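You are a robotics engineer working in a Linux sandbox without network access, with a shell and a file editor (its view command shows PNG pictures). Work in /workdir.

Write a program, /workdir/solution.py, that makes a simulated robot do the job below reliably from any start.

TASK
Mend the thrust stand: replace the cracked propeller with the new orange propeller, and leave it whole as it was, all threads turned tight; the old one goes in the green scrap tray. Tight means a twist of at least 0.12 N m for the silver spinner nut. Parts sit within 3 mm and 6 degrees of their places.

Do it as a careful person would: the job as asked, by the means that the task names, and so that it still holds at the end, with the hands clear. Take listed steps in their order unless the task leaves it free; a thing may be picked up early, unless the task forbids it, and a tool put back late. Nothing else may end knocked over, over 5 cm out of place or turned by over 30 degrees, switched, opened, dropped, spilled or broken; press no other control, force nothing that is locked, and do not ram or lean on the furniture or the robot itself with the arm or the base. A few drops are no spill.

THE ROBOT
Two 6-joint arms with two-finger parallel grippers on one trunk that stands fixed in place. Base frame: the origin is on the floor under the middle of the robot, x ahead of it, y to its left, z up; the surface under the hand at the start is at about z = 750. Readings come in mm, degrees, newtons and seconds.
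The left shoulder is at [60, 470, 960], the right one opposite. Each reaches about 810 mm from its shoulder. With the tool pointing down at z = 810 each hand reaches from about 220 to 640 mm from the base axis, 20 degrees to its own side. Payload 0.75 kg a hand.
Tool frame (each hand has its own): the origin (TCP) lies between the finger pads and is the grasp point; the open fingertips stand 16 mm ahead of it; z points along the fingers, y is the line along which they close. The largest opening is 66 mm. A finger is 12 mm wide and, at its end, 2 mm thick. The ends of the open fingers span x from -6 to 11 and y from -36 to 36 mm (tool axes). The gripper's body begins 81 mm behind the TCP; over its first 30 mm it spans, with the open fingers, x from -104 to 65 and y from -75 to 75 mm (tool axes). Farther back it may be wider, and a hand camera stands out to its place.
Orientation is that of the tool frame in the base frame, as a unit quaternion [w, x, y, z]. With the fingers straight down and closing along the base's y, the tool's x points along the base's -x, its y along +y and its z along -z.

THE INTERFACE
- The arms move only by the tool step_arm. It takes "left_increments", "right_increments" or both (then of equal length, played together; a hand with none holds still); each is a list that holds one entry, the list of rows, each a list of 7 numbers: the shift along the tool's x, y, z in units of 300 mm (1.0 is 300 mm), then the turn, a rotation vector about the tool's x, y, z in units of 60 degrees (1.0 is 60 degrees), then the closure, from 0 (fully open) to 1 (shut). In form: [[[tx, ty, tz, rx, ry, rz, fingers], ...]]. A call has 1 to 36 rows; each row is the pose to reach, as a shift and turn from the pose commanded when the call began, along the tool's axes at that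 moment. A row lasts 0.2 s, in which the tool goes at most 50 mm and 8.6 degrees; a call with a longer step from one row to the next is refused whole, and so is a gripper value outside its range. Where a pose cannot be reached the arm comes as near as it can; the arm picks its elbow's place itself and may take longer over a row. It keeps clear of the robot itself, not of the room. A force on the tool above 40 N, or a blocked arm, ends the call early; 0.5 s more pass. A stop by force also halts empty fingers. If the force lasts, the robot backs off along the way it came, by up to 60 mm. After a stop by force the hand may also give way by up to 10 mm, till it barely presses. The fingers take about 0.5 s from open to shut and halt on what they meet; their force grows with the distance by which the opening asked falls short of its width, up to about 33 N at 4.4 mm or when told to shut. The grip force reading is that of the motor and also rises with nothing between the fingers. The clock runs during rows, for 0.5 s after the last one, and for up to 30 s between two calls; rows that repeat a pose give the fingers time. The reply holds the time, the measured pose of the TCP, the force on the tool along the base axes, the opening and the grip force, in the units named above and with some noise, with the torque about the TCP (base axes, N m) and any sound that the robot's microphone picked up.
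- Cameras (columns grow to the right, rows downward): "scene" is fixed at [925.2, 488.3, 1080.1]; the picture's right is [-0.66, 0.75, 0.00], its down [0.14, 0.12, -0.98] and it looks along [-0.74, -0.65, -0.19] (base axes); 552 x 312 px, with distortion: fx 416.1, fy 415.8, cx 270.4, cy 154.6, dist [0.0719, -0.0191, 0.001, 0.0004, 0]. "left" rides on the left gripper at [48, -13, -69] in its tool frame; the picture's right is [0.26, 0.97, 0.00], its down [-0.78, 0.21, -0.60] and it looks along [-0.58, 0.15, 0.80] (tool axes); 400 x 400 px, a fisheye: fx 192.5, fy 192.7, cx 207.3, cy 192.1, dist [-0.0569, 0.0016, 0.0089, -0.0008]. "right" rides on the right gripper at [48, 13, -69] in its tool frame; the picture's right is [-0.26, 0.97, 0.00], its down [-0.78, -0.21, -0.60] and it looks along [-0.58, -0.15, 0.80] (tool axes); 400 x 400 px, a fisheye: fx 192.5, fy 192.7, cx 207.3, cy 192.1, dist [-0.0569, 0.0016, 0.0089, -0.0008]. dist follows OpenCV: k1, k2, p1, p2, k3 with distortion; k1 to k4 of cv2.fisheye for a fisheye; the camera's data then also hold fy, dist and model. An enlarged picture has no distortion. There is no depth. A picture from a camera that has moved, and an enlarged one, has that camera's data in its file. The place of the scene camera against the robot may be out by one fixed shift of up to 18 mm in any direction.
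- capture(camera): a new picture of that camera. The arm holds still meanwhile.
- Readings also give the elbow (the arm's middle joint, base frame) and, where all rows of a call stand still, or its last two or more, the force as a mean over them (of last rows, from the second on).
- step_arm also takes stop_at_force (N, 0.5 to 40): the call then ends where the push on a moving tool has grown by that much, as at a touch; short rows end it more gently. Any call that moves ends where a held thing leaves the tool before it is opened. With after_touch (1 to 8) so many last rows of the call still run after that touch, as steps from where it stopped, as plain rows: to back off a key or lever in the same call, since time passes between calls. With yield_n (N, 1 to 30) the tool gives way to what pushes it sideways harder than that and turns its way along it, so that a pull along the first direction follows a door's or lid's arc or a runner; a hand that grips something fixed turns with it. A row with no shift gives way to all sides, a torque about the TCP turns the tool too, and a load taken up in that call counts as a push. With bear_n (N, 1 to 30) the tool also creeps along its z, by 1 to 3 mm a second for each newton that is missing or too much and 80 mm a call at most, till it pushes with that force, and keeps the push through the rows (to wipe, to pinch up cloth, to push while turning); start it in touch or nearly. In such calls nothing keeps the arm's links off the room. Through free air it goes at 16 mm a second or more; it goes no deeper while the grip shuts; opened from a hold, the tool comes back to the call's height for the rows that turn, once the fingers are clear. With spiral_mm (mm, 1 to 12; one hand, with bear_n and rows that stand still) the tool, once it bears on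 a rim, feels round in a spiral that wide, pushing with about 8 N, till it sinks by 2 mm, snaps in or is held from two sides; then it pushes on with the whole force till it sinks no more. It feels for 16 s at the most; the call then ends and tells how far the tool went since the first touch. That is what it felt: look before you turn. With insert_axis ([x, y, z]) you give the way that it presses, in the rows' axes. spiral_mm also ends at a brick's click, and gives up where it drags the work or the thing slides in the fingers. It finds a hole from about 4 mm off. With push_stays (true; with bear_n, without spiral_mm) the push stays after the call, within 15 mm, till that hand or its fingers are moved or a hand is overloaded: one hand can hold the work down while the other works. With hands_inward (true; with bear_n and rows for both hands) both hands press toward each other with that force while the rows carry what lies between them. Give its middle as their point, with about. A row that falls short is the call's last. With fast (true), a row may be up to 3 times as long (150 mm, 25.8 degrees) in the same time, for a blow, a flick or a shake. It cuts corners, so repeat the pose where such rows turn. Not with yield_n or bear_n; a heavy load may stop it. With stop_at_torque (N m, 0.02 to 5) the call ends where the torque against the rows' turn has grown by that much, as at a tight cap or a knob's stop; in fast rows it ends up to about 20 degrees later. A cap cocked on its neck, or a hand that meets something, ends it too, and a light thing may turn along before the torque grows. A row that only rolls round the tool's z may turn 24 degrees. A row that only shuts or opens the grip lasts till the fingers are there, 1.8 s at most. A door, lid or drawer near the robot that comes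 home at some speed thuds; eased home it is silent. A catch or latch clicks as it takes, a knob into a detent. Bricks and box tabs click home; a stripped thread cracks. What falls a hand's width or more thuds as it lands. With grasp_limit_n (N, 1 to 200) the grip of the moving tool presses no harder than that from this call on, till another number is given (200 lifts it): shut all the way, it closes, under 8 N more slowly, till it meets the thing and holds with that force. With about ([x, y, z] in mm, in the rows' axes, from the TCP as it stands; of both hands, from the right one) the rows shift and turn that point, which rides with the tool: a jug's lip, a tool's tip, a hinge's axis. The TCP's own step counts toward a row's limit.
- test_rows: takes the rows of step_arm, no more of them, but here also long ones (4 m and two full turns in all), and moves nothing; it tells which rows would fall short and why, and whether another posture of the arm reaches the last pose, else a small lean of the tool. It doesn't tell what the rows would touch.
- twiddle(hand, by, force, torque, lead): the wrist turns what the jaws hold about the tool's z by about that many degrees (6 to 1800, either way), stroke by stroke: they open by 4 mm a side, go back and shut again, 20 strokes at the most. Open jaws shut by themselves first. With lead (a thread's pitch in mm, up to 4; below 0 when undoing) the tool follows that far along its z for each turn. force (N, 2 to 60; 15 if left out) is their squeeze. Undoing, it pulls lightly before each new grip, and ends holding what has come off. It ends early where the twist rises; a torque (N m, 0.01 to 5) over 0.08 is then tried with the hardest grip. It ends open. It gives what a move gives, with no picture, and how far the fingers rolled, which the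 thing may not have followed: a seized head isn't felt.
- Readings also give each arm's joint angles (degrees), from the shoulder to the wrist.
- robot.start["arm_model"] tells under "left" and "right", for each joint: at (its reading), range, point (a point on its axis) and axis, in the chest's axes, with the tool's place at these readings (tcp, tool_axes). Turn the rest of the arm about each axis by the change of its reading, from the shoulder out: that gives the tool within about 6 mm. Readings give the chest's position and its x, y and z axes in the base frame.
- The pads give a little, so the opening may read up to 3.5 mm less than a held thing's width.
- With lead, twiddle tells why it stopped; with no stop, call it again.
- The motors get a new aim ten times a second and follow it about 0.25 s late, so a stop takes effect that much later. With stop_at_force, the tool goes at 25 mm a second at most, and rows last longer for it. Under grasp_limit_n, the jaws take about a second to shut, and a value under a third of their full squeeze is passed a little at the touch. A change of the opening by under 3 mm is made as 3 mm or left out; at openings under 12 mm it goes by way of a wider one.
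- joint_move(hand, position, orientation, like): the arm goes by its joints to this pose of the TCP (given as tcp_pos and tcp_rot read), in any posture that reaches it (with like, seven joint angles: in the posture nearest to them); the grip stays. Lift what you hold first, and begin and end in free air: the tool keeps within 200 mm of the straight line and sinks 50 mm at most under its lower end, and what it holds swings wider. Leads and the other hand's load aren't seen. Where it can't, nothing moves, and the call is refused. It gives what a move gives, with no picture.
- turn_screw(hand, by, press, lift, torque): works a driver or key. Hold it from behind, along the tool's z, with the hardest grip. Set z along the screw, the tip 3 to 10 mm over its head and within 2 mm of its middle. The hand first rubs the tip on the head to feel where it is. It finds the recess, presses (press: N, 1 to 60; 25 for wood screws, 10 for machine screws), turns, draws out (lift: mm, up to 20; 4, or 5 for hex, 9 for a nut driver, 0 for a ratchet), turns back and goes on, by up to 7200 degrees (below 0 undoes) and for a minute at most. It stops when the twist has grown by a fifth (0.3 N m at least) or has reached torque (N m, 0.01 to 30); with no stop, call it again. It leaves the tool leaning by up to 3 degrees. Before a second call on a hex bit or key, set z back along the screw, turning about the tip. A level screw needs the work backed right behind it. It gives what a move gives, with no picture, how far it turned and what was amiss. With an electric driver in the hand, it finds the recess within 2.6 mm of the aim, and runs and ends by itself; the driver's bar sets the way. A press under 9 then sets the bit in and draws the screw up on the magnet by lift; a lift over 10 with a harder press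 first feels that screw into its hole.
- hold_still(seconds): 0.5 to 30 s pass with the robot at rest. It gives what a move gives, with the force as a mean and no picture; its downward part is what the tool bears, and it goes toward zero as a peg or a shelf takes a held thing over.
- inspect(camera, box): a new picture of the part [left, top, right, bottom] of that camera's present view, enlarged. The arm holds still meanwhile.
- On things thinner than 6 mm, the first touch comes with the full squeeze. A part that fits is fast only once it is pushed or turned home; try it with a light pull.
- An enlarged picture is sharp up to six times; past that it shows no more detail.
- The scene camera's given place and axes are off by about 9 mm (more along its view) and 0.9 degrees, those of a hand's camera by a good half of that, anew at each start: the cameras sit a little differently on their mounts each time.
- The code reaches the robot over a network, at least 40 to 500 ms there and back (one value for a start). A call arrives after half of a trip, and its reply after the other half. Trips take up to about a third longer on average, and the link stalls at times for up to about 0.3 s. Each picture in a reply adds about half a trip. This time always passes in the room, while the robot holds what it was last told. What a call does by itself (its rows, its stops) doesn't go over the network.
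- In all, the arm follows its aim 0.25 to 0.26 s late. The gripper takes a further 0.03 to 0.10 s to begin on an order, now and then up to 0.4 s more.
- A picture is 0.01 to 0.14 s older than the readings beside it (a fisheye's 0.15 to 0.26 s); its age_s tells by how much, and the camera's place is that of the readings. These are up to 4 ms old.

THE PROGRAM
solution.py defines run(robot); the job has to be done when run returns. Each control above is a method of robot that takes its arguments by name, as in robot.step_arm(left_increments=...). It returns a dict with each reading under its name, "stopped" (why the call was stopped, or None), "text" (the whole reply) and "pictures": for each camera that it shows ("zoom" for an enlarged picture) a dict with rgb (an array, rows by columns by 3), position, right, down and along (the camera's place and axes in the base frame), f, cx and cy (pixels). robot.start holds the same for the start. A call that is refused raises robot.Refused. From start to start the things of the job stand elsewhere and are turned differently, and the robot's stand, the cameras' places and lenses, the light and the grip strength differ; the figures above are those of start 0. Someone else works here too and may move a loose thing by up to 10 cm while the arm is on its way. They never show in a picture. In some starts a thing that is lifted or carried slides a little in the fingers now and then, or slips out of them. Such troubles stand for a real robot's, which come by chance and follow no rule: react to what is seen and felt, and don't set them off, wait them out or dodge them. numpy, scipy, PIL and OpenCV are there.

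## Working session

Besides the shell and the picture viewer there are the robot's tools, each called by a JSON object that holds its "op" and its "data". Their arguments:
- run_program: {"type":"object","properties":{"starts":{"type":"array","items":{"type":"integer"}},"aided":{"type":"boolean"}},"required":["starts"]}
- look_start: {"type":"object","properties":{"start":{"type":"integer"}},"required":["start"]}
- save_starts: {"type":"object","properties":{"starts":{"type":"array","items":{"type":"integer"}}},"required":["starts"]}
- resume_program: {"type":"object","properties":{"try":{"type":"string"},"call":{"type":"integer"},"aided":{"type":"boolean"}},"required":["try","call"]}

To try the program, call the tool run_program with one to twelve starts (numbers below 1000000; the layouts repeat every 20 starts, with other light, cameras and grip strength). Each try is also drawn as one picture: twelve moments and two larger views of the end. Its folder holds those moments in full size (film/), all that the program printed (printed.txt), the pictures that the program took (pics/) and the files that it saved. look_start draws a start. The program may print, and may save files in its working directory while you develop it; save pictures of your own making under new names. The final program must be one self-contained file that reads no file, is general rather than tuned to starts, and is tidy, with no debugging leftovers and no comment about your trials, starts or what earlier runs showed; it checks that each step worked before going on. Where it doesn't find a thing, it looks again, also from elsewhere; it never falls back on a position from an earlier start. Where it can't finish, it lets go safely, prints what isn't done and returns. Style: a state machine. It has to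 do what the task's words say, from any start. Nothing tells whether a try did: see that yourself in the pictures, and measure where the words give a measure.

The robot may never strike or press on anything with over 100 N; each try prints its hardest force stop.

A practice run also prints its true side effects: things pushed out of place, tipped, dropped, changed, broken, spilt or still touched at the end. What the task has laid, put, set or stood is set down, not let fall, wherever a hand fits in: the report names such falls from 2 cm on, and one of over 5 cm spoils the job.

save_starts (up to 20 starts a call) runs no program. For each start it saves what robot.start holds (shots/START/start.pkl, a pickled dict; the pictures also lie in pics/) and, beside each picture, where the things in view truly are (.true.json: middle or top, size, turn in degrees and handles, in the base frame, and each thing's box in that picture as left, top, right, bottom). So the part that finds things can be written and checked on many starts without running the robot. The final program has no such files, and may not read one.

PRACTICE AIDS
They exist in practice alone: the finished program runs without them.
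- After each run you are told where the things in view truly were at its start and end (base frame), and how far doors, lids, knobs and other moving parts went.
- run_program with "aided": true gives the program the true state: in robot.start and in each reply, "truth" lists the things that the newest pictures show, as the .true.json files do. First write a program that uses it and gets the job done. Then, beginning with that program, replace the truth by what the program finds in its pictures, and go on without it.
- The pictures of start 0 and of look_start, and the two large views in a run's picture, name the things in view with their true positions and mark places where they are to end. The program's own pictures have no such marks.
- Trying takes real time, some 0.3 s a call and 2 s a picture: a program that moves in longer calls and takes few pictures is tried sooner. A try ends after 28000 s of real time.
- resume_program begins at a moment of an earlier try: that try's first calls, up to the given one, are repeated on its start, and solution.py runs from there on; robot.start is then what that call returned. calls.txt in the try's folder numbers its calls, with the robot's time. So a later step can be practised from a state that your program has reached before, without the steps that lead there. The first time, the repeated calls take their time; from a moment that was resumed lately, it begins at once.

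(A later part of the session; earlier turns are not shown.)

```bash
cd /workdir && for s in 107 111 108; do echo "== $s"; grep "BLADES\|=====\|PECK new\|SEAT\|ON SHAFT new\|new:\|stand:" runs/032_start$s/notes.txt | sed 's/\(old\|washer\|nut\|peg\|tray\):([^)]*)//g' | awk '/BLADES/{print} /PECK new/{p=1} p&&!/BLADES/' | cut -c1-110 | awk '/^SEAT/{s++} s>0||/BLADES/' | head -32; done
```

```text
== 107
BLADES [ 0.    0.   85.    0.    0.   88.97]
SEAT [  0.33  -0.34  86.07  -0.05   0.54 -91.28]
    T#312 new:(326, 31, 839, -94, 0)
ON SHAFT new propeller [ -0.03   0.15  85.54   0.02   0.18 -93.57]
===== fit_washer
    T#362 new:(326, 31, 839, -94, 1) 
    T#363 new:(326, 31, 840, -94, 0)
    T#364 new:(326, 31, 839, -94, 0) 
    T#365 new:(326, 31, 840, -94, 0) 
SEAT [ 0.77 -0.69 94.6  -0.54 -0.11 -0.88]
    T#366 new:(326, 31, 839, -94, 0) 
===== fit_nut
SEAT [ -0.45   0.35 108.44   0.45  -0.2   -1.43]
===== tighten
    T#465 new:(326, 31, 839, -93, 0)
    T#473 new:(326, 31, 839, -94, 0) 
    T#482 new:(326, 31, 839, -93, 0) 
===== inspect
BLADES [  0.     0.    85.    -0.    -0.   -94.58]
===== scrap
===== clear
== 111
BLADES [  0.    0.   85.    0.    0.  -86.8]
SEAT [  0.61  -0.1   85.83  -0.99  -0.16 -86.14]
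    T#302 new:(375, -20, 839, -86, 0)
ON SHAFT new propeller [  0.27   0.38  86.05   0.1   -0.17 -85.45]
===== fit_washer
SEAT [-0.31  1.19 94.34  0.57 -0.11  3.53]
===== fit_nut
SEAT [  0.35   1.66 108.65  -0.34   0.59 -12.45]
===== tighten
===== inspect
BLADES [  0.     0.    85.     0.     0.   -86.03]
===== scrap
===== clear
== 108
BLADES [  0.     0.    85.     0.     0.   -89.97]
SEAT [  0.27  -0.35  86.25   0.12   1.01 -88.83]
    T#303 new:(325, -20, 839, -89, 0)
ON SHAFT new propeller [  0.2    0.18  85.45   0.13   0.1  -87.97]
===== fit_washer
    T#347 new:(325, -20, 840, -89, 1)
    T#348 new:(325, -20, 839, -89, 1) 
    T#349 new:(325, -20, 840, -89, 0) 
SEAT [-0.47  0.2  94.33 -0.1   0.75 -0.01]
    T#350 new:(325, -20, 839, -89, 0) 
===== fit_nut
    T#398 new:(326, -20, 839, -89, 0) 
SEAT [  0.03  -0.03 108.7    0.88   0.81  -0.04]
===== tighten
    T#460 new:(325, -20, 839, -89, 0)
    T#481 new:(326, -21, 839, -90, 0)   stand:(326, -21, 806, -91, 0)
    T#488 new:(328, -23, 839, -92, 0)   stand:(327, -23, 806, -93, 0)
===== inspect
BLADES [  0.     0.    85.     0.     0.   -88.87]
===== scrap
===== clear
```

```bash
cd /workdir; ls; ls src; wc -l src/*.py; cat build.sh final.sh
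```

```text
an1.py
an10.py
an11.py
an12.py
an13.py
an14.py
an15.py
an16.py
an17.py
an18.py
an19.py
an2.py
an20.py
an21.py
an22.py
an23.py
an24.py
an25.py
an26.py
an27.py
an28.py
an29.py
an3.py
an30.py
an31.py
an32.py
an33.py
an34.py
an35.py
an36.py
an37.py
an4.py
an5.py
an6.py
an7.py
an8.py
an9.py
build.sh
ed.py
final.sh
keep.py
lib0.py
lint.py
mont.py
pics
runs
shots
solution.py
src
src_v1
src_v2
src_v3
src_v4
src_v5
start0
survey.py
t1.py
tmp
tools.py
v.sh
vis0.py
a_geom.py
b_view.py
c2_find.py
c_shapes.py
d_arm.py
dev.py
e_bench.py
f_job.py
x0.py
x1.py
x2.py
x3.py
x4.py
x5.py
x6.py
x7.py
   118 src/a_geom.py
   264 src/b_view.py
   122 src/c2_find.py
   159 src/c_shapes.py
   294 src/d_arm.py
    38 src/dev.py
   317 src/e_bench.py
   677 src/f_job.py
    24 src/x0.py
    27 src/x1.py
    51 src/x2.py
    21 src/x3.py
    19 src/x4.py
    34 src/x5.py
    40 src/x6.py
    18 src/x7.py
  2223 total
#!/bin/bash
cd /workdir/src; cat a_geom.py b_view.py c_shapes.py c2_find.py d_arm.py e_bench.py f_job.py "$@" dev.py > ../solution.py; cd ..; python3 -c "import solution"
#!/bin/bash
cd /workdir/src; cat a_geom.py b_view.py c_shapes.py c2_find.py d_arm.py e_bench.py f_job.py | grep -v '^\s*note(' > ../tmp/final.py; cd ..; python3 lint.py tmp/final.py; cp tmp/final.py solution.py; python3 -c "import solution"; wc -l solution.py
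```

```bash
cd /workdir; sed -n 1,420p src/f_job.py
```

```text
# ---------------------------------------------------------------- moving the parts

SEARCH = ((0, 0), (0, 110), (0, -110), (100, 0), (-70, 0), (60, 220), (60, -220), (-60, 220), (-60, -220))
VIEWING_DISTANCES = (235, 195, 275)
TWIST_WANTED, TWIST_ENOUGH = 0.27, 0.16


def felt_tip(touches, eye):
    """Where the shaft's tip is, from the places at which a part has touched it.

    A picture tells a direction better than a distance, so the tip lies along the line of sight to the motor.
    """
    error, sight = np.mean(touches, axis=0)[2] - (SHAFT_TOP + 1), eye - 70 * Z
    return SHAFT_TOP * Z + sight / sight[2] * (error if abs(error) > 2 else 0)


def next_aim(tip, touches):
    """The place near the tip at which a bore is likeliest to go over it, after it didn't at the touches."""
    places = tip[:2] + grid(2.4, 0.3)
    odds = np.exp(-length(places - tip[:2]) ** 2)
    for touch in touches:
        odds *= 0.1 + ramp(length(places - touch[:2]), 0.6, 1.4)
    return places[np.argmax(np.exp(-length(places[:, None] - places) ** 2 / 2) @ odds)]


class Worker:
    """What the two arms can do at the bench. A step that doesn't work raises Mishap."""

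    def __init__(self, robot):
        self.arms = [Arm(robot, side) for side in ("left", "right")]
        self.bench = Bench()
        self.blades = None
        self.viewing_distance = VIEWING_DISTANCES[0]

    # Going about

    def rise(self, arm):
        if arm.pose[2, 3] < TRAVEL_Z - 5:
            arm.move(raised(arm, arm.pose))

    def go(self, arm, goal):
        """Up, across and down to a pose."""
        way = difference(goal, arm.pose)
        if length(way[:2]) > 30 or length(way[3:]) > 20:
            self.rise(arm)
            if length(way[3:]) > min(arm.roll_room(-1), arm.roll_room(1)):
                arm.roll((arm.roll_room(1) - arm.roll_room(-1)) / 2)
            if goal[2, 3] < TRAVEL_Z - 5:
                arm.move(raised(arm, goal))
        arm.move(goal, pace=15.0 if goal[2, 3] < TRAVEL_Z - 5 else None)

    def rest(self, arm):
        self.go(arm, shift(300, 380 * arm.outward, TRAVEL_Z + 55) @ DOWN)

    def travel(self, arm, goal):
        """Go to a pose, or as near as the arm reaches, with the other arm out of the way."""
        other = self.other(arm)
        if other.pose[1, 3] * other.outward < 330:
            self.rest(other)
        self.go(arm, within_reach(arm, goal))

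    def other(self, arm):
        return self.arms[arm is self.arms[0]]

    def holder(self):
        return next((arm for arm in self.arms if arm.held), None)

    def nearest_arm(self, point):
        return min(self.arms, key=lambda arm: length(arm.chain.shoulder - point))

    # Looking

    def look_over(self, point, distance=None, across=None):
        """Bring a camera over a point, or near it if that is among the things at the back. Gives the arm."""
        spot = np.array([min(point[0], self.bench.far - 80), np.clip(point[1], -400, 400), BENCH_Z])
        arm = self.holder() or self.nearest_arm(spot)
        self.travel(arm, viewpoint(arm, spot, distance or self.viewing_distance, across))
        return arm

    def seek(self, name, kind, point, radius, confirm=None, shunned=(), **viewing):
        """Look over a point, and then round it, for a thing. What looks like it is looked at again from above.

        confirm(arm, pose) then gives the result, or None if it is something else after all.
        """
        shunned, far, size = list(shunned), self.bench.far, LOOKS[kind].size
        for offset in SEARCH:
            middle = point + (*offset, 0)
            view = self.look_over(middle, **viewing).look()
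            for _ in range(6):
                rough = match(view, kind, middle, radius, shunned, far)
                if rough is None:
                    break
                arm = self.look_over(rough[:3, 3], **viewing)
                found = match(arm.look(), kind, rough[:3, 3], 10 + size / 2, shunned, far)
                if found is not None and confirm:
                    found = confirm(arm, found)
                if found is not None:
                    return found
                shunned.append((rough[:3, 3], 15 + size / 3))
        raise Mishap(f"the {name} is not to be seen", weight=5)

    def orient(self, arm):
        """Look down on the stand, to find it afresh and to correct the arm."""
        bench = self.bench
        for distance in (250, 210, 290):
            self.travel(arm, viewpoint(arm, apply(bench.stand, Z * PLATE_TOP), distance))
            rough = match(arm.look(), "stand", bench.stand[:3, 3], 140)
            if rough is not None:
                bench.stand = rough @ turn(Z * 180 * (rough[:3, 0] @ bench.stand[:3, 0] < 0))
            if bench.see_stand(arm) and bench.see_stand(arm):
                return
        raise Mishap("the stand is not to be seen")

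    def watch_stand(self, arm, glimpse=False):
        if not self.bench.see_stand(arm, glimpse):
            raise Mishap("the stand is not where it was")

    def find_tray(self):
        """Find the tray afresh. The hand is held across it, so that a propeller in it hides neither end."""
        tray = self.bench.tray
        self.bench.tray = self.seek("tray", "tray", tray[:3, 3], 150, across=heading(tray[:3, 0]))

    def find_part(self, part, radius=130):
        """Find a loose part afresh: where it was, or else round there."""
        bench, spot = self.bench, spot_of(part.kind, part.pose)
        spot = level(spot, BENCH_Z + PEG_SEAT if part.place == "peg" else bench.floor_under(spot[:3, 3]))
        shunned = [(bench.stand[:3, 3], 100 if part is bench.new and bench.old.place == "stand" else 28)]
        shunned += [(bench.pose_of(other)[:3, 3], 50 if part.kind == other.kind else 15) for other in bench.parts
                    if other is not part and other.place != "lost"]
        seen = None
        if all(length(spot[:2, 3] - place[:2]) > distance + 20 for place, distance in shunned):
            seen = bench.identify(self.look_over(spot[:3, 3]), part, spot)
        if seen is None:
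            seen = self.seek(part.name, part.kind, spot[:3, 3], radius,
                             lambda arm, rough: bench.identify(arm, part, rough), shunned)
        part.pose = seen
        note("FOUND", part.name, untwist(seen))
        if part.place == "peg":
            bench.peg = level(seen, BENCH_Z)
        elif part.place == "lost":
            part.place = "bench"

    def check_held(self, arm):
        if not self.bench.see_held(arm):
            raise Mishap(f"the {arm.held.name} is not seen in the fingers")

    def on_stand(self, arm):
        """The held part's pose in the stand's frame."""
        return inverse(self.bench.stand) @ arm.pose @ arm.held.pose

    def seen_on_shaft(self, part, arm=None):
        """A part's pose in the stand's frame, if it is seen on the shaft: from where an arm is, or from around."""
        bench = self.bench
        for aside in ([None] if arm else []) + [0, 50, -50]:
            if aside is not None:
                arm = self.nearest_arm(bench.stand[:3, 3])
                arm.set_fingers(PART_OPENING)
                bearing = arm.shoulder_bearing(bench.stand[:3, 3]) + aside
                self.travel(arm, shift(*bench.stand[:2, 3], TRAVEL_Z - 6) @ pointing(bearing, 0))
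            self.watch_stand(arm)
            seen = bench.see_part(arm, part, 5)
            if seen is not None and length(seen[:2, 3] - bench.stand[:2, 3]) < 2.5:
                note("ON SHAFT", part.name, untwist(inverse(bench.stand) @ seen))
                return inverse(bench.stand) @ seen
        return None

    def loosely_seated(self, part):
        """A part's pose on the stand when it has just been put over the shaft."""
        return level(self.blades, SEAT[part.kind] + THREAD_LENGTH * (part.kind == "nut"))

    # Choosing

    def plan(self, part, holds, goals=None):
        """The arm and the hold that best take a part to one of the goals, or else to a free spot, if there are any.

        holds is a list of groups of holds; those that come later in it are less welcome.
        """
        pose, boxes, best = self.bench.pose_of(part), self.bench.obstacles(part), (np.inf, None)
        for rank, group in enumerate(holds):
            for arm in self.arms:
                costs = 7.5 * rank + awkwardness(arm, pose @ np.array(group), boxes)
                for index in np.argsort(costs)[:3]:
                    if costs[index] < best[0]:
                        ends = np.array(goals or self.free_spots(part, group[index])) @ group[index]
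                        cost = costs[index] + awkwardness(arm, ends, boxes).min()
                        best = min(best, (cost, (arm, group[index])), key=lambda choice: choice[0])
        note("PLAN", part.name, best[0], best[1] and (best[1][0].side, round(lean_of(-best[1][1][:3, 2])), round(heading(best[1][1][:3, 0]))))
        return best[1]

    def best_goal(self, arm, goals):
        """The goal to which an arm best brings the part that it holds."""
        part = arm.held
        costs = awkwardness(arm, np.array(goals) @ inverse(part.pose), self.bench.obstacles(part))
        note("GOAL", costs.min())
        return goals[costs.argmin()]

    def free_spots(self, part, hold):
        """The poses in which a part can be put on the bench beside the stand, from a hold.

        A part that can't be set upright from that hold is laid so that a hand can take it well for that.
        """
        boxes, rest = self.bench.obstacles(part), resting(part.kind, hold)
        spots = [self.bench.stand @ shift(x, y) @ turn(Z * 90) for x in (-105, 105, 130) for y in range(-125, 126, 25)]
        spine = np.linspace(-X, X, 9) * part.footprint[0]
        spots = [spot for spot in spots if clearance(spot[None, :3, 3], boxes) > 44
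                 and clearance(apply(spot, spine), boxes) > 18]
        poses = [pose @ rest for spot in spots for pose in part.turned_all_ways(spot)]
        if poses and tilt_of(rest) > 50:
            hands = np.array([pose @ inverse(rest) for pose in poses]) @ tilted(part.kind, 90)
            hands = hands @ side_hold(part.kind, 90 - TIPPING_LEAN, 0)
            costs = np.min([awkwardness(arm, hands, boxes) for arm in self.arms], axis=0)
            poses = [pose for pose, cost in zip(poses, costs) if cost <= costs.min() + 15]
        if not poses:
            raise Mishap(f"there is no room for the {part.name}")
        return poses

    # Handling a part

    def take(self, part, choice):
        """Grip a part with the arm and the hold that were chosen, and lift it. Gives the arm, if the part came up."""
        if choice is None:
            raise Mishap(f"no hand can move the {part.name}", weight=4)
        bench, (arm, hold), on_stand = self.bench, choice, part.place == "stand"
        tight = room_for(np.array([bench.pose_of(part) @ hold]), bench.obstacles(part))[0] < 10
        arm.set_fingers(TIGHT_OPENING if tight and not on_stand else PART_OPENING)
        self.travel(arm, shift(z=45) @ bench.pose_of(part) @ hold)
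        for radius in (20, 6):
            if on_stand:
                self.watch_stand(arm)
            elif bench.see_part(arm, part, radius) is None:
                raise Mishap(f"the {part.name} is not where it was")
            arm.move(bench.pose_of(part) @ hold, pace=12.0)
        arm.settle(bench.pose_of(part) @ hold)
        arm.set_fingers(0)
        if not arm.grips(part.kind):
            raise Mishap(f"the fingers missed the {part.name}")
        was, low = (part.place, part.pose), arm.pose
        arm.gripped = inverse(arm.pose) @ bench.pose_of(part)
        arm.held, part.place, part.pose = part, "hand", arm.gripped
        self.check_held(arm)
        if arm.slide(SHAFT_TOP + 8 - self.on_stand(arm)[2, 3] if on_stand else 15, 3.0, 12.0):
            if not on_stand or bench.see_stand(arm, glimpse=True) and self.on_stand(arm)[2, 3] > SHAFT_TOP + 1:
                return arm
        arm.slide(arm.miss(low)[2] - 3)
        self.let_go(arm, *was)
        return None

    def fetch(self, part, goals=None):
        """Get a part upright into a hand that can bring it to one of the goals. Gives the arm, if the part came up."""
        if part.place == "hand":
            return self.holder()
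        if part.place != "stand":
            self.find_part(part)
            self.stand_up(part)
        holds = [[top_hold(part.kind, bearing, lean) for bearing in part.yaws] for lean in LEANS]
        choice = self.plan(part, holds, goals)
        if choice is None and part.place == "bench":
            self.park(self.take(part, self.plan(part, holds)))
            choice = self.plan(part, holds, goals)
        return self.take(part, choice)

    def stand_up(self, part):
        """Take a part that lies tilted with the hand leaning one way, and put it down with the hand leaning the other.

        That has to be done more than once if the hand can't lean far enough.
        """
        for _ in range(5):
            tilt = tilt_of(part.pose)
            if tilt < 1:
                return
            holds = [[side_hold(part.kind, tilt - lean, roll) for roll in (0, 180)]
                     for lean in np.linspace(TIPPING_LEAN, -TIPPING_LEAN, 9)]
            holds.append([low_hold(part.kind, tilt, bearing) for bearing in ALL_ROUND])
            self.park(self.take(part, self.plan(part, holds)))
        raise Mishap(f"the {part.name} does not come to stand")

    def let_go(self, arm, place, pose):
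        part = arm.held
        arm.set_fingers(2 * RADIUS[part.kind] + 15)
        arm.held, part.place, part.pose = None, place, pose

    def put_down(self, arm, place, goal):
        """Lower the held part till it bears on the bench or the tray's floor, and let go."""
        part = arm.held
        arm.move(shift(z=35) @ goal @ inverse(part.pose), pace=20.0)
        self.bench.see_held(arm)
        hand = goal @ inverse(part.pose)
        arm.move(shift(z=12) @ hand, pace=10.0)
        if arm.slide(-36) or arm.miss(hand)[2] < -10:
            raise Mishap(f"the {part.name} does not come down on the {place}")
        self.let_go(arm, place, level(arm.pose @ part.pose, self.bench.floor_under(goal[:3, 3])))
        arm.move(shift(z=35) @ arm.pose, pace=12.0)
        if tilt_of(goal) > 1 or self.bench.see_part(arm, part, 10) is None:
            self.find_part(part)

    def park(self, arm):
        """Put the held part on a spot of the bench that is seen to be free."""
        if arm is None:
            raise Mishap("a part can't be lifted")
        part = arm.held
        for _ in range(6):
            goal = self.best_goal(arm, self.free_spots(part, inverse(part.pose)))
            spot = level_point(goal[:3, 3])
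            self.travel(arm, shift(z=110) @ goal @ inverse(part.pose))
            busy = clutter(arm.look(box_corners(shift(*spot), (30, 30), 0), 2), spot)
            note("clutter", busy, spot - self.bench.stand[:3, 3])
            if busy < 0.3:
                return self.put_down(arm, "bench", goal)
            self.bench.cluttered.append(spot)
        raise Mishap(f"there is no room for the {part.name}")

    def set_aside(self, part):
        """Take a part and park it. Tells whether it came up."""
        arm = self.fetch(part)
        if arm:
            self.park(arm)
        return arm is not None

    def take_off(self, part):
        """Take a part off the stand and park it. If it has fallen, it may lie till it is needed or in the way."""
        if part.place in ("stand", "hand"):
            return self.set_aside(part)
        with suppress(Mishap):
            self.find_part(part)
        return True

    def feel_for_shaft(self, arm, seat):
        """Lower the held part onto the shaft's tip, at the likeliest place not yet ruled out, till it slides home."""
        bench, part, depth = self.bench, arm.held, SHAFT_TOP - seat[2, 3]
        tip, drift, touches = SHAFT_TOP * Z, np.zeros(2), []

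        def over_tip(gap, aim=(0, 0)):
            return bench.stand @ shift(*aim, max(tip[2], SHAFT_TOP) - seat[2, 3] + gap) @ seat @ inverse(part.pose)

        def slide_to(gap, **options):
            """Tells whether the part got that far over the tip, and where it stopped."""
            freely = arm.slide(tip[2] + gap - self.on_stand(arm)[2, 3], **options)
            return freely, apply(inverse(bench.stand) @ arm.stopped_at, part.pose[:3, 3])

        self.travel(arm, over_tip(30) @ shift(y=-25 * np.sign(arm.mount[1, 3])))
        self.watch_stand(arm)
        self.check_held(arm)
        arm.move(over_tip(22))
        for _ in range(14):
            aim = next_aim(tip, touches)
            arm.move(over_tip(5, aim - drift), pace=10.0)
            self.watch_stand(arm, glimpse=True)
            self.check_held(arm)
            arm.settle(over_tip(0, aim - drift), 0.4, 1.5, hover=3.5)
            touch = slide_to(-6, step=2.0, force=7.0, swing=True)[1]
            note("PECK", part.name, aim, "met", touch, "reached", self.on_stand(arm)[:3, 3], "tip", tip)
            if length(touch[:2]) < 7:
                if touch[2] < tip[2] - 0.8:
                    freely, touch = slide_to(-depth - 8, force=7.0)
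                    if freely:
                        raise Mishap(f"the {part.name} meets no seat")
                if touch[2] < tip[2] - np.clip(depth - 8, 0.8, 8):
                    return
                drift += 0.5 * (touch[:2] - aim)
                touches.append(touch)
                tip = felt_tip(touches, apply(inverse(bench.stand) @ arm.pose, arm.mount[:3, 3]))
            slide_to(5 + max(SHAFT_TOP - tip[2], 0), step=3.0)
        raise Mishap(f"the {part.name} does not go over the shaft")

    def sits_right(self, part, seen, seat):
        askew = abs(wrapped(heading(seen[:3, 0]) - heading(seat[:3, 0]), 180))
        return abs(seen[2, 3] - seat[2, 3]) < 3 and (askew < 4 or part.kind != "propeller")

    def mount(self, part):
        """Put a part over the shaft, lower it as far as it goes, and see that it sits there."""
        bench, seat, arm = self.bench, self.loosely_seated(part), None
        if part.place != "stand":
            arm = self.fetch(part, part.turned_all_ways(bench.stand @ seat))
            if arm is None:
                raise Mishap(f"the {part.name} can't be lifted")
            pose = inverse(bench.stand) @ self.best_goal(arm, part.turned_all_ways(bench.stand @ seat))
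            self.feel_for_shaft(arm, pose)
            note("SEAT", untwist(self.on_stand(arm)))
            self.let_go(arm, "stand", pose)
        seen = self.seen_on_shaft(part, arm)
        if seen is None:
            part.place, part.pose = "lost", bench.stand
            raise Mishap(f"the {part.name} is not on the shaft")
        if not self.sits_right(part, seen, seat):
            part.pose = level(seen, max(seen[2, 3], seat[2, 3]))
            self.set_aside(part)
            raise Mishap(f"the {part.name} did not sit right")

    # Turning the nut

    def nut_hold(self, bearing):
        """The hand's pose that grips the nut on the stand, with the camera toward a bearing."""
        return shift(*self.bench.pose_of(self.bench.nut)[:3, 3]) @ top_hold("nut", bearing)

    def straddle_nut(self):
        """Bring the open fingers of the nearer arm down on both sides of the nut."""
        arm = self.nearest_arm(self.bench.stand[:3, 3])
        bearing = arm.shoulder_bearing(self.bench.stand[:3, 3])
        arm.set_fingers(PART_OPENING)
        self.travel(arm, shift(z=36) @ self.nut_hold(bearing))
        self.watch_stand(arm)
        arm.move(self.nut_hold(bearing), pace=12.0)
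        return arm

    def grip_nut(self, arm, sign):
        """Open the fingers, wind the wrist back for a stroke this way, and shut them on the nut's middle."""
        arm.set_fingers(PART_OPENING)
        arm.roll(-sign * arm.roll_room(-sign))
        self.watch_stand(arm)
        arm.settle(self.nut_hold(heading(arm.pose[:3, 0])))
        arm.set_fingers(0)
        if not arm.grips("nut"):
            raise Mishap("the fingers missed the nut")

    def turn_nut(self, arm, by, **options):
        """Turn the gripped nut, and keep count of its height. Tells how far it turned."""
        nut, turned = self.bench.nut, arm.roll(by, **options)
        nut.pose = shift(z=np.clip(nut.pose[2, 3] - turned / 360 * PITCH, SEAT["nut"], SEAT["nut"] + THREAD_LENGTH))
```

```bash
cd /workdir; sed -n 420,680p src/f_job.py
```

```text
        nut.pose = shift(z=np.clip(nut.pose[2, 3] - turned / 360 * PITCH, SEAT["nut"], SEAT["nut"] + THREAD_LENGTH))
        note("  turn", by, turned, "torque", arm.torque, arm.force, arm.opening, nut.pose[2, 3])
        if not arm.grips("nut"):
            raise Mishap("the fingers slid off the nut")
        return turned

    def wrist_friction(self, arm):
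        """The torque that is read while the empty hand rolls the way that tightens."""
        readings = []
        for _ in range(6):
            arm.roll(2)
            readings.append(arm.torque)
        return np.mean(readings[2:])

    def pull_tight(self, arm, friction):
        """Turn on in small steps till the nut takes the twist wanted. Gives the twist that it took last."""
        twists = [0.0, 0.0]
        for _ in range(20):
            self.turn_nut(arm, 2)
            twists.append(friction - arm.torque)
            if np.mean(twists[-2:]) > TWIST_WANTED or np.sum(np.greater(twists, TWIST_ENOUGH)) >= 12:
                break
        note("TWISTS", friction, np.array(twists))
        return np.mean(twists[-2:])

    # After a mishap

    def free_hand(self, arm):
        """Stop pushing, let go of what isn't carried, and rise. Gives the part that left the fingers, if one did."""
        arm.relax()
        part, lost = arm.held, None
        if part:
            pose = self.on_stand(arm)
            on_shaft = length(pose[:2, 3]) < 4 and pose[2, 3] < SHAFT_TOP - 1.6
            if not arm.grips(part.kind) or on_shaft and not arm.slide(SEAT["propeller"] - 8 - pose[2, 3]):
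                self.let_go(arm, "lost", shift(*level_point((arm.pose @ part.pose)[:3, 3])))
                lost = part
        elif arm.opening < PART_OPENING - 12:
            arm.set_fingers(PART_OPENING)
        self.rise(arm)
        return lost

    def check_shaft_for(self, part):
        """See whether a part that left the fingers over the stand has come down on the shaft."""
        loose = part.pose
        if length(loose[:2, 3] - self.bench.stand[:2, 3]) < 15:
            part.place, part.pose = "stand", self.loosely_seated(part)
            if self.seen_on_shaft(part) is None:
                part.place, part.pose = "lost", loose


# ---------------------------------------------------------------- the job

STEPS = {"survey": "find the stand, the tray and the new propeller",
         "unscrew": "undo the spinner nut",
         "park_nut": "take the nut off",
         "park_washer": "take the washer off",
         "scrap": "lay the cracked propeller in the tray",
         "fit_propeller": "fit the new propeller",
         "fit_washer": "fit the washer",
         "fit_nut": "fit the nut",
         "tighten": "turn the nut tight",
         "inspect": "check the finished work",
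         "clear": "clear the hands"}
PATIENCE = 20


class Job(Worker):
    """The state machine. Each state is a method that gives the name of the next."""

    def __init__(self, robot):
        super().__init__(robot)
        self.troubles = (Mishap, robot.Refused)
        self.failed = []
        self.patience = PATIENCE
        self.lost = None
        self.tight = False

    def work(self):
        state = "survey"
        while state:
            note("=====", state)
            try:
                state = getattr(self, state)()
            except self.troubles as trouble:
                print(f"{state}: {trouble}")
                note("MISHAP", state, trouble)
                self.failed.append(getattr(trouble, "retry", None) or (state if state in STEPS else self.failed[-1]))
                self.patience -= getattr(trouble, "weight", 1)
                state = "recover" if self.patience > 0 else "give_up"

    def survey(self):
        bench = self.bench
        middle = np.array([400, 0, BENCH_Z])
        for arm in self.arms:
            arm.set_fingers(FULL_OPENING)
            if not arm.calibrate():
                self.travel(arm, viewpoint(arm, middle + Y * 150 * arm.outward, 200 + 10 * len(self.failed)))
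                if not arm.calibrate():
                    raise Mishap(f"the {arm.side} camera does not make out its fingers")

        def on_plate(arm, blades):
            plate = match(arm.look(), "stand", level_point(blades[:3, 3]), 25)
            return None if plate is None else (plate, level(inverse(plate) @ blades, SEAT["propeller"]))

        bench.stand, blades = self.seek("stand", "propeller", middle + Z * SEAT["propeller"], 300, on_plate,
                                        distance=330)
        bench.old.pose = seated("propeller") @ turn(Z * heading(blades[:3, 0]))
        arm = self.nearest_arm(bench.stand[:3, 3])
        self.orient(arm)
        bench.old.pose = self.blades = inverse(bench.stand) @ along_blades(arm.look(), bench.pose_of(bench.old))
        note("BLADES", untwist(self.blades))
        first = bench.stand
        self.orient(self.other(arm))
        agreed = displaced(first, difference(bench.stand, first) / 2)
        note("ARMS DIFFER", difference(bench.stand, first)[[0, 1, 5]])
        bench.place_stand(self.other(arm), agreed)
        self.orient(arm)
        bench.place_stand(arm, agreed)
        middle, bench.far = bench.stand[:3, 3], bench.stand[0, 3] + 200
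        bench.tray = self.seek("tray", "tray", middle, 400)
        bench.new.pose = shift(*middle)
        self.find_part(bench.new, 400)
        return "unscrew"

    def unscrew(self):
        self.tight = False
        arm = self.straddle_nut()
        left = 360 * ((SEAT["nut"] + THREAD_LENGTH - self.bench.nut.pose[2, 3]) / PITCH + 0.5)
        while left > 5:
            self.grip_nut(arm, -1)
            left += self.turn_nut(arm, -min(left, arm.roll_room(-1)))
        arm.set_fingers(PART_OPENING)
        return "park_nut"

    def park_nut(self):
        if not self.take_off(self.bench.nut):
            self.bench.nut.pose = shift(z=-2 * PITCH) @ self.bench.nut.pose
            raise Mishap("the nut does not come off", "unscrew")
        return "park_washer"

    def park_washer(self):
        if not self.take_off(self.bench.washer):
            raise Mishap("the washer does not come off")
        return "scrap"

    def scrapped(self):
        """Whether the cracked propeller is seen to lie in the tray."""
        bench = self.bench
        self.find_part(bench.old)
        self.find_tray()
        note("IN TRAY", untwist(inverse(bench.tray) @ bench.old.pose))
        return lies_in_tray(bench.tray, bench.old.pose)

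    def scrap(self):
        bench, part = self.bench, self.bench.old
        for other in (bench.nut, bench.washer):
            if not self.holder() and other.place == "bench" and within(bench.tray, TRAY_HALF, other.pose[:3, 3]):
                self.set_aside(other)
        if part.place != "tray" or not self.scrapped():
            arm = self.fetch(part, part.turned_all_ways(bench.tray @ shift(z=TRAY_FLOOR)))
            if arm is None:
                raise Mishap("the cracked propeller can't be lifted")
            self.find_tray()
            goal = self.best_goal(arm, part.turned_all_ways(bench.tray @ shift(z=TRAY_FLOOR)))
            self.travel(arm, shift(z=80) @ goal @ inverse(part.pose))
            self.put_down(arm, "tray", goal)
            if not self.scrapped():
                raise Mishap("the cracked propeller does not lie in the tray")
        return "clear" if self.tight else "fit_propeller"

    def fit_propeller(self):
        self.mount(self.bench.new)
        return "fit_washer"

    def fit_washer(self):
        self.mount(self.bench.washer)
        return "fit_nut"

    def fit_nut(self):
        self.mount(self.bench.nut)
        return "tighten"

    def tighten(self):
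        nut, arm = self.bench.nut, self.straddle_nut()
        friction, turned, self.tight = self.wrist_friction(arm), 0, False
        while not self.tight:
            if turned > 360 * (THREAD_LENGTH / PITCH + 2.5):
                raise Mishap("the nut does not get tight", "unscrew")
            self.grip_nut(arm, 1)
            if nut.pose[2, 3] > SEAT["nut"] + THREAD_LENGTH - PITCH:
                arm.steer(arm.turns_to(shift(z=-2.5) @ arm.pose), free=False)
            stroke = arm.roll_room(1) - 42
            went = self.turn_nut(arm, stroke, pace=9.0, stop_at_torque=0.1)
            turned += max(went, 30)
            if went < stroke - 5 or friction - arm.torque > 0.1:
                self.tight = self.pull_tight(arm, friction) > TWIST_ENOUGH
        note("TURNED", turned)
        arm.relax()
        arm.set_fingers(PART_OPENING)
        seen = self.seen_on_shaft(nut, arm)
        if seen is None or seen[2, 3] > SEAT["nut"] + 2.8:
            raise Mishap("the nut is not down on its seat", "unscrew")
        return "inspect"

    def inspect(self):
        bench = self.bench
        arm = self.nearest_arm(bench.stand[:3, 3])
        self.orient(arm)
        blades = inverse(bench.stand) @ along_blades(arm.look(), bench.pose_of(bench.new))
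        note("BLADES", untwist(blades))
        if not self.sits_right(bench.new, blades, self.blades):
            raise Mishap("the new propeller has turned", "unscrew")
        return "scrap"

    def clear(self):
        for arm in self.arms:
            self.rest(arm)
        return None

    def recover(self):
        """Free the hands, find the stand afresh, and go back to the step that failed."""
        self.viewing_distance = VIEWING_DISTANCES[len(self.failed) % len(VIEWING_DISTANCES)]
        for arm in self.arms:
            self.lost = self.free_hand(arm) or self.lost
        if self.failed[-1] != "survey":
            for arm in self.arms:
                if not arm.held:
                    self.orient(arm)
            arm = self.holder()
            if arm and (self.failed[-2:] == [self.failed[-1]] * 2 or not self.bench.see_held(arm)
                        or lean_of(-inverse(arm.held.pose)[:3, 2]) > 45):
                self.park(arm)
                self.orient(arm)
            if self.lost:
                self.check_shaft_for(self.lost)
                self.lost = None
        return self.failed[-1]

    def give_up(self):
        """Put down what is held, clear the hands, and tell what is left to do."""
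        for arm in self.arms:
            with suppress(*self.troubles):
                self.free_hand(arm)
                if arm.held:
                    self.park(arm)
            with suppress(*self.troubles):
                if arm.held:
                    arm.slide(BENCH_Z - arm.pose[2, 3], 4.0)
                    arm.set_fingers(PART_OPENING)
                self.rest(arm)
        states = list(STEPS)
        print("Not done:", "; ".join(STEPS[state] for state in states[states.index(self.failed[-1]):-1]))
        return None


def run(robot):
    Job(robot).work()
```

```bash
cd /workdir; cat src/d_arm.py
```

```text
# ---------------------------------------------------------------- an arm

DOWN = frame(np.diag([-1.0, 1.0, -1.0]))
FULL_OPENING = 66.0


class Chain:
    """An arm's kinematics, as its readings go."""

    def __init__(self, start, side):
        model = start["arm_model"][side]
        self.used = [i for i, axis in enumerate(model["axis"]) if any(axis)]
        chest = from_axes(start["chest axes"], start["chest position"])
        self.zero = np.array(model["at"])[self.used]
        self.limits = np.array(model["range"])[self.used]
        self.points = apply(chest, model["point"])[self.used]
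        self.axes = unit(np.array(model["axis"])[self.used]) @ chest[:3, :3].T
        self.tool = chest @ from_axes(model["tool_axes"], model["tcp"])
        shoulder, elbow, _, wrist = self.points[1:5]
        self.shoulder = shoulder
        self.upper_arm, self.forearm = length(elbow - shoulder), length(wrist - elbow)
        self.wrist = apply(inverse(self.tool), wrist)

    def forward(self, angles):
        """The tool's pose, and how it shifts and turns for a degree at each joint."""
        turns = Rotation.from_rotvec(self.axes * (angles - self.zero)[:, None], degrees=True).as_matrix()
        pose, axes, points = np.eye(4), [], []
        for rotation, axis, point in zip(turns, self.axes, self.points):
            axes.append(pose[:3, :3] @ axis)
            points.append(apply(pose, point))
            pose = pose @ frame(rotation, point - rotation @ point)
        pose = pose @ self.tool
        return pose, np.c_[np.radians(np.cross(axes, pose[:3, 3] - points)), axes].T

    def solve(self, goal, angles):
        """The joint angles that come nearest to a pose."""
        scale = np.array([1, 1, 1, 10, 10, 10])
        for _ in range(60):
            pose, slope = self.forward(angles)
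            slope, miss = slope * scale[:, None], difference(goal, pose) * scale
            step = np.linalg.solve(slope.T @ slope + 0.01 * np.eye(6), slope.T @ miss)
            before, angles = angles, np.clip(angles + step * min(1, 15 / max(np.abs(step).max(), 1e-9)),
                                             *self.limits.T)
            if np.abs(angles - before).max() < 1e-3:
                break
        return angles

    def wrists(self, poses):
        """The ways from the shoulder to the wrist at poses of the tool."""
        return poses[..., :3, :3] @ self.wrist + poses[..., :3, 3] - self.shoulder

    def wrist_bend(self, poses):
        """The angle between the forearm and the tool at each of several poses."""
        ways = self.wrists(poses)
        spans = length(ways)
        cosine = (spans ** 2 + self.forearm ** 2 - self.upper_arm ** 2) / (2 * spans * self.forearm)
        pitch = np.arcsin(ways[:, 2] / spans) - np.arccos(np.clip(cosine, -1, 1))
        forearms = np.c_[unit(ways[:, :2]) * np.cos(pitch)[:, None], np.sin(pitch)]
        return np.degrees(np.arccos(np.clip((forearms * poses[:, :3, 2]).sum(1), -1, 1)))


class Arm:
    """Moves one hand to true poses, and takes its pictures."""

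    HALF_BAND = np.array([0.28, 0.8, 0.3, 0.2, 0.2, 0.3])
    ERROR_SIZE = np.array([0.6, 0.6, 0.6, 2.0, 2.0, 2.0, 5.0, 5.0, 5.0, 1.0])
    SHOULDER, WRIST = 1, [3, 4]

    def __init__(self, robot, side):
        self.robot, self.side = robot, side
        self.outward = 1 if side == "left" else -1
        self.chain = Chain(robot.start, side)
        self.read(robot.start)
        pitch_axis = self.chain.forward(self.angles)[1][3:, self.SHOULDER]
        droop = np.clip(np.degrees(np.cross(self.reading[:3, 2], -Z) @ pitch_axis), -2, 2)
        self.slack = np.c_[droop * np.array([0, 0.5, 0.5, 0, 0, 0]), self.HALF_BAND]
        self.doubt = [np.diag([0.2, 0.25 * half]) ** 2 for half in self.HALF_BAND]
        self.aim = self.command(np.zeros(6))
        self.closure = 1 - self.opening / FULL_OPENING
        self.mount = inverse(self.reading) @ View(robot.start["pictures"][side]).pose
        self.errors = np.zeros(10)
        self.held = self.gripped = self.stopped_at = None
        self.oriented = False

    # What the readings mean

    def read(self, reply):
        w, *xyz = reply[self.side + "_tcp_rot"]
        self.reading = frame(Rotation.from_quat([*xyz, w]).as_matrix(), reply[self.side + "_tcp_pos"])
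        self.angles = self.chain.solve(self.reading, np.array(reply[self.side + "_joint angles"])[self.chain.used])
        self.opening = reply[self.side + "_opening"]
        self.force = np.array(reply[self.side + "_force"])
        self.torque = reply[self.side + "_torque"] @ self.reading[:3, 2]
        return reply

    def corrected(self, reading, errors):
        """The true pose for a reading, if the joints and the arm's footing are off by these errors."""
        angles = self.chain.solve(reading, self.angles)
        bent = self.chain.forward(angles + errors[:6])[0] @ inverse(self.chain.forward(angles)[0]) @ reading
        return displaced(bent, np.r_[errors[6:9], 0, 0, errors[9]])

    @property
    def pose(self):
        return self.corrected(self.reading, self.errors)

    def turns_to(self, goal):
        """How far each joint has to turn to bring the tool to a true pose."""
        reading = goal
        for _ in range(4):
            reading = displaced(reading, difference(goal, self.corrected(reading, self.errors)))
        return self.chain.solve(reading, self.angles) - self.angles

    def learn_errors(self, camera):
        """Change the errors as little as will explain this true pose of the camera."""
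        for _ in range(3):
            miss, slope = jacobian(lambda e: difference(self.corrected(self.reading, e) @ self.mount, camera),
                                   self.errors)
            self.errors = self.errors - self.ERROR_SIZE * np.linalg.lstsq(slope * self.ERROR_SIZE, miss, rcond=None)[0]

    def spare_reach(self, goals):
        """How much farther than to these true poses the arm could reach."""
        chain = self.chain
        ways = chain.wrists(goals) - chain.wrists(self.pose) + chain.wrists(self.reading)
        return chain.upper_arm + chain.forearm - length(ways)

    def shoulder_bearing(self, point):
        return heading(self.chain.shoulder - point)

    # Pictures

    def place_view(self, picture):
        view = View(picture)
        view.pose = self.pose @ self.mount
        view.screens = [fingers_screen(self.mount, self.opening)]
        if self.held:
            view.screens.append(part_screen(inverse(self.mount) @ self.held.pose, self.held.kind))
        return view

    def look(self, points=None, margin=8):
        """A new picture: the whole view, or enlarged round these points.

        An enlargement keeps off the fisheye's rim, where it would come out coarse.
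        """
        if points is None:
            return self.place_view(self.robot.capture(camera=self.side)["pictures"][self.side])
        whole = View(self.robot.start["pictures"][self.side])
        pixels = whole.project(apply(inverse(self.pose @ self.mount), points))
        half = np.clip(np.ptp(pixels, axis=0).max() / 2 + margin, 34, 110)
        middle = np.clip((pixels.min(0) + pixels.max(0)) / 2, half + 1, whole.size - half - 1)
        while length(np.abs(middle - whole.centre) + half) > 1.18 * whole.focal[0]:
            middle += unit(whole.centre - middle)
        box = [int(round(v)) for v in (*(middle - half), *(middle + half))]
        return self.place_view(self.robot.inspect(camera=self.side, box=box)["pictures"]["zoom"])

    def calibrate(self):
        """Find how the camera sits on the hand, from the open fingers in its picture."""
        outline = fingers_outline(self.opening)
        view = self.look(apply(self.pose, outline[:, :3] * (1, 0.8, 0) + TIP_Z * Z), 32)
        view.screens = []
        given = inverse(self.mount)
        rough = search(view, [shift(z=z) @ given for z in range(-14, 15, 2)], lambda eye: outline, 54, 3)[0]
        pose, share, count = fit(view, rough, lambda eye: outline, (8, 8, 8, 0.3, 0.3, 0.3))
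        note("calibrate", self.side, share, count, untwist(self.mount) - untwist(inverse(pose)))
        if share < 0.8 or count < 40:
            return False
        self.mount = inverse(pose)
        return True

    # Motion
    # A joint only moves once its command leads it by its sag plus half its dead band.
    # These two, the joint's slack, are learnt whenever the hand moves freely.

    def command(self, turns, share=1.0):
        """The pose to command for a share of these turns of the joints. Joints that needn't turn rest mid-band."""
        sag, half_band = self.slack.T
        lead = sag + half_band * np.sign(turns) * ramp(np.abs(turns), 0.02, 0.06)
        return self.chain.forward(self.angles + share * turns + lead)[0]

    def learn_slack(self, turned):
        leads = self.chain.solve(self.aim, self.angles) - self.angles
        for slack, doubt, lead, turned_by in zip(self.slack, self.doubt, leads, turned):
            doubt[0, 0] += 0.02 ** 2 + (0.015 * length(turned[1:3])) ** 2
            if abs(turned_by) > 0.25 or abs(lead - slack[0]) > slack[1] + 0.05:
                row = np.array([1, np.sign(turned_by if abs(turned_by) > 0.25 else lead - slack[0])])
                gain = doubt @ row / (row @ doubt @ row + 0.15 ** 2)
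                slack += gain * (lead - row @ slack)
                doubt -= np.outer(gain, row @ doubt)

    def play(self, aims, **options):
        """Send the commanded pose through these aims, one to a row. Tells why it stopped, if it did."""
        steps = np.array([untwist(inverse(self.aim) @ aim) for aim in aims])
        steps[:, 5] = np.unwrap(steps[:, 5], period=360)
        rows = [[*(step / (300, 300, 300, 60, 60, 60)).tolist(), float(self.closure)] for step in steps]
        reply = self.read(self.robot.step_arm(**{self.side + "_increments": [rows]}, **options))
        self.aim = self.command(np.zeros(6)) if reply["stopped"] or "out of reach" in reply["text"] else aims[-1]
        return reply["stopped"]

    def steer(self, turns, pace=30.0, free=True):
        """Take up the slack, and go straight to where these turns of the joints lead, by pace mm a row."""
        before, begin, end = self.angles, self.command(turns, 0), self.command(turns)
        way = difference(end, begin)
        count = int(max(length(way[:3]) / pace, length(way[3:]) / 7.5)) + 1
        aims = [displaced(begin, way * k / count) for k in range(count + 1)] + [end]
        for first in range(0, len(aims), 36):
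            stopped = self.play(aims[first:first + 36])
            if stopped and "left the tool" in stopped:
                raise Mishap(f"what the {self.side} hand held has slipped out")
            if stopped:
                raise Mishap(f"the {self.side} arm met something in its way", weight=7)
        if free:
            self.learn_slack(self.angles - before)

    def move(self, goal, pace=None):
        self.steer(self.turns_to(goal), pace or (18.0 if self.held else 30.0))

    def relax(self):
        """Stop pushing on what the hand touches."""
        self.steer(np.zeros(6), free=False)

    def miss(self, goal):
        """The way from the fingertips to where they would be at this pose."""
        return difference(goal @ shift(z=TIP_Z), self.pose @ shift(z=TIP_Z))

    def tip_slope(self):
        """How the fingertips shift for a degree at each joint."""
        pose, slope = self.chain.forward(self.angles)
        return slope[:3] + np.radians(np.cross(slope[3:].T, TIP_Z * pose[:3, 2])).T

    def settle(self, goal, sideways=0.7, upright=1.0, hover=0.0):
        """Bring the fingertips to their place, or to where the shoulder alone will lower them onto it.

        Each joint that moves adds to the scatter, so the last corrections are left to shoulder and wrist.
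        """
        for tries in range(30):
            if tries > 6:
                sideways, upright = sideways + 0.05, upright + 0.1
            miss, slope, turns = self.miss(goal), self.tip_slope(), np.zeros(6)
            joints = [self.SHOULDER, *self.WRIST]
            turns[joints] = np.linalg.solve(slope[:, joints], miss[:3])
            aside, high = length(slope[:, self.WRIST] @ turns[self.WRIST]), -miss[2] - hover
            note("  settle", miss, aside, high)
            if aside > 3.5 or abs(high) > 6 or length(miss[3:]) > 1.6:
                self.move(shift(z=hover) @ goal, 10.0)
            elif aside > sideways or abs(high) > upright:
                turns[self.SHOULDER] = -high / slope[2, self.SHOULDER] * (abs(high) > upright)
                turns[self.WRIST] *= aside > sideways
                self.steer(turns)
            else:
                return
        raise Mishap(f"the {self.side} hand does not come to rest in its place")

    def slide(self, rise, step=2.5, force=8.0, swing=False):
        """Go up or down in small steps: straight, or by a swing of the shoulder. Tells whether nothing was met.

        stopped_at keeps the pose in which the hand first got about as far as it did in the end.
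        """
        start, sign, asked, gone, path = self.pose, np.sign(rise), 0.0, 0.0, []
        self.stopped_at = start
        while gone < abs(rise) - step / 2:
            asked += step
            if swing:
                turns = np.eye(6)[self.SHOULDER] * sign * (asked - gone) / self.tip_slope()[2, self.SHOULDER]
            else:
                turns = self.turns_to(shift(z=sign * asked) @ start)
            self.steer(turns, free=False)
            gone = -sign * self.miss(start)[2]
            note("  slide", asked, gone, self.miss(start)[:2], self.force)
            path.append((gone, self.pose))
            self.stopped_at = next(pose for reached, pose in path if reached > gone - 0.6)
            pushing = -sign * self.force[2] > force or swing and length(self.miss(start)[:2]) > 2.2
            if asked - gone > (3.5 if pushing else 14):
                self.relax()
                return False
        return True

    def roll_room(self, sign):
        """How far the wrist can still roll that way about the tool's z."""
        sense = np.sign(self.chain.axes[-1] @ self.chain.tool[:3, 2])
        return self.chain.limits[-1, 1] - 10 - sign * sense * self.angles[-1]

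    def roll(self, by, pace=22.0, **options):
        """Roll about the tool's z, by pace degrees a row. Tells how far it went."""
        count, room = int(abs(by) / pace) + 1, self.roll_room(1)
        self.play([self.aim @ turn(Z * by * k / count) for k in (*range(1, count + 1), count)], **options)
        return room - self.roll_room(1)

    def set_fingers(self, opening):
        self.closure = float(np.clip(1 - opening / FULL_OPENING, 0, 1))
        self.play([self.command(np.zeros(6))] * 3)

    def grips(self, kind):
        """Whether the fingers are shut on something as wide as this kind of part."""
        return self.closure == 1 and 2 * RADIUS[kind] - 5.5 < self.opening < max(2 * RADIUS[kind], HEIGHT[kind]) + 2.5
```

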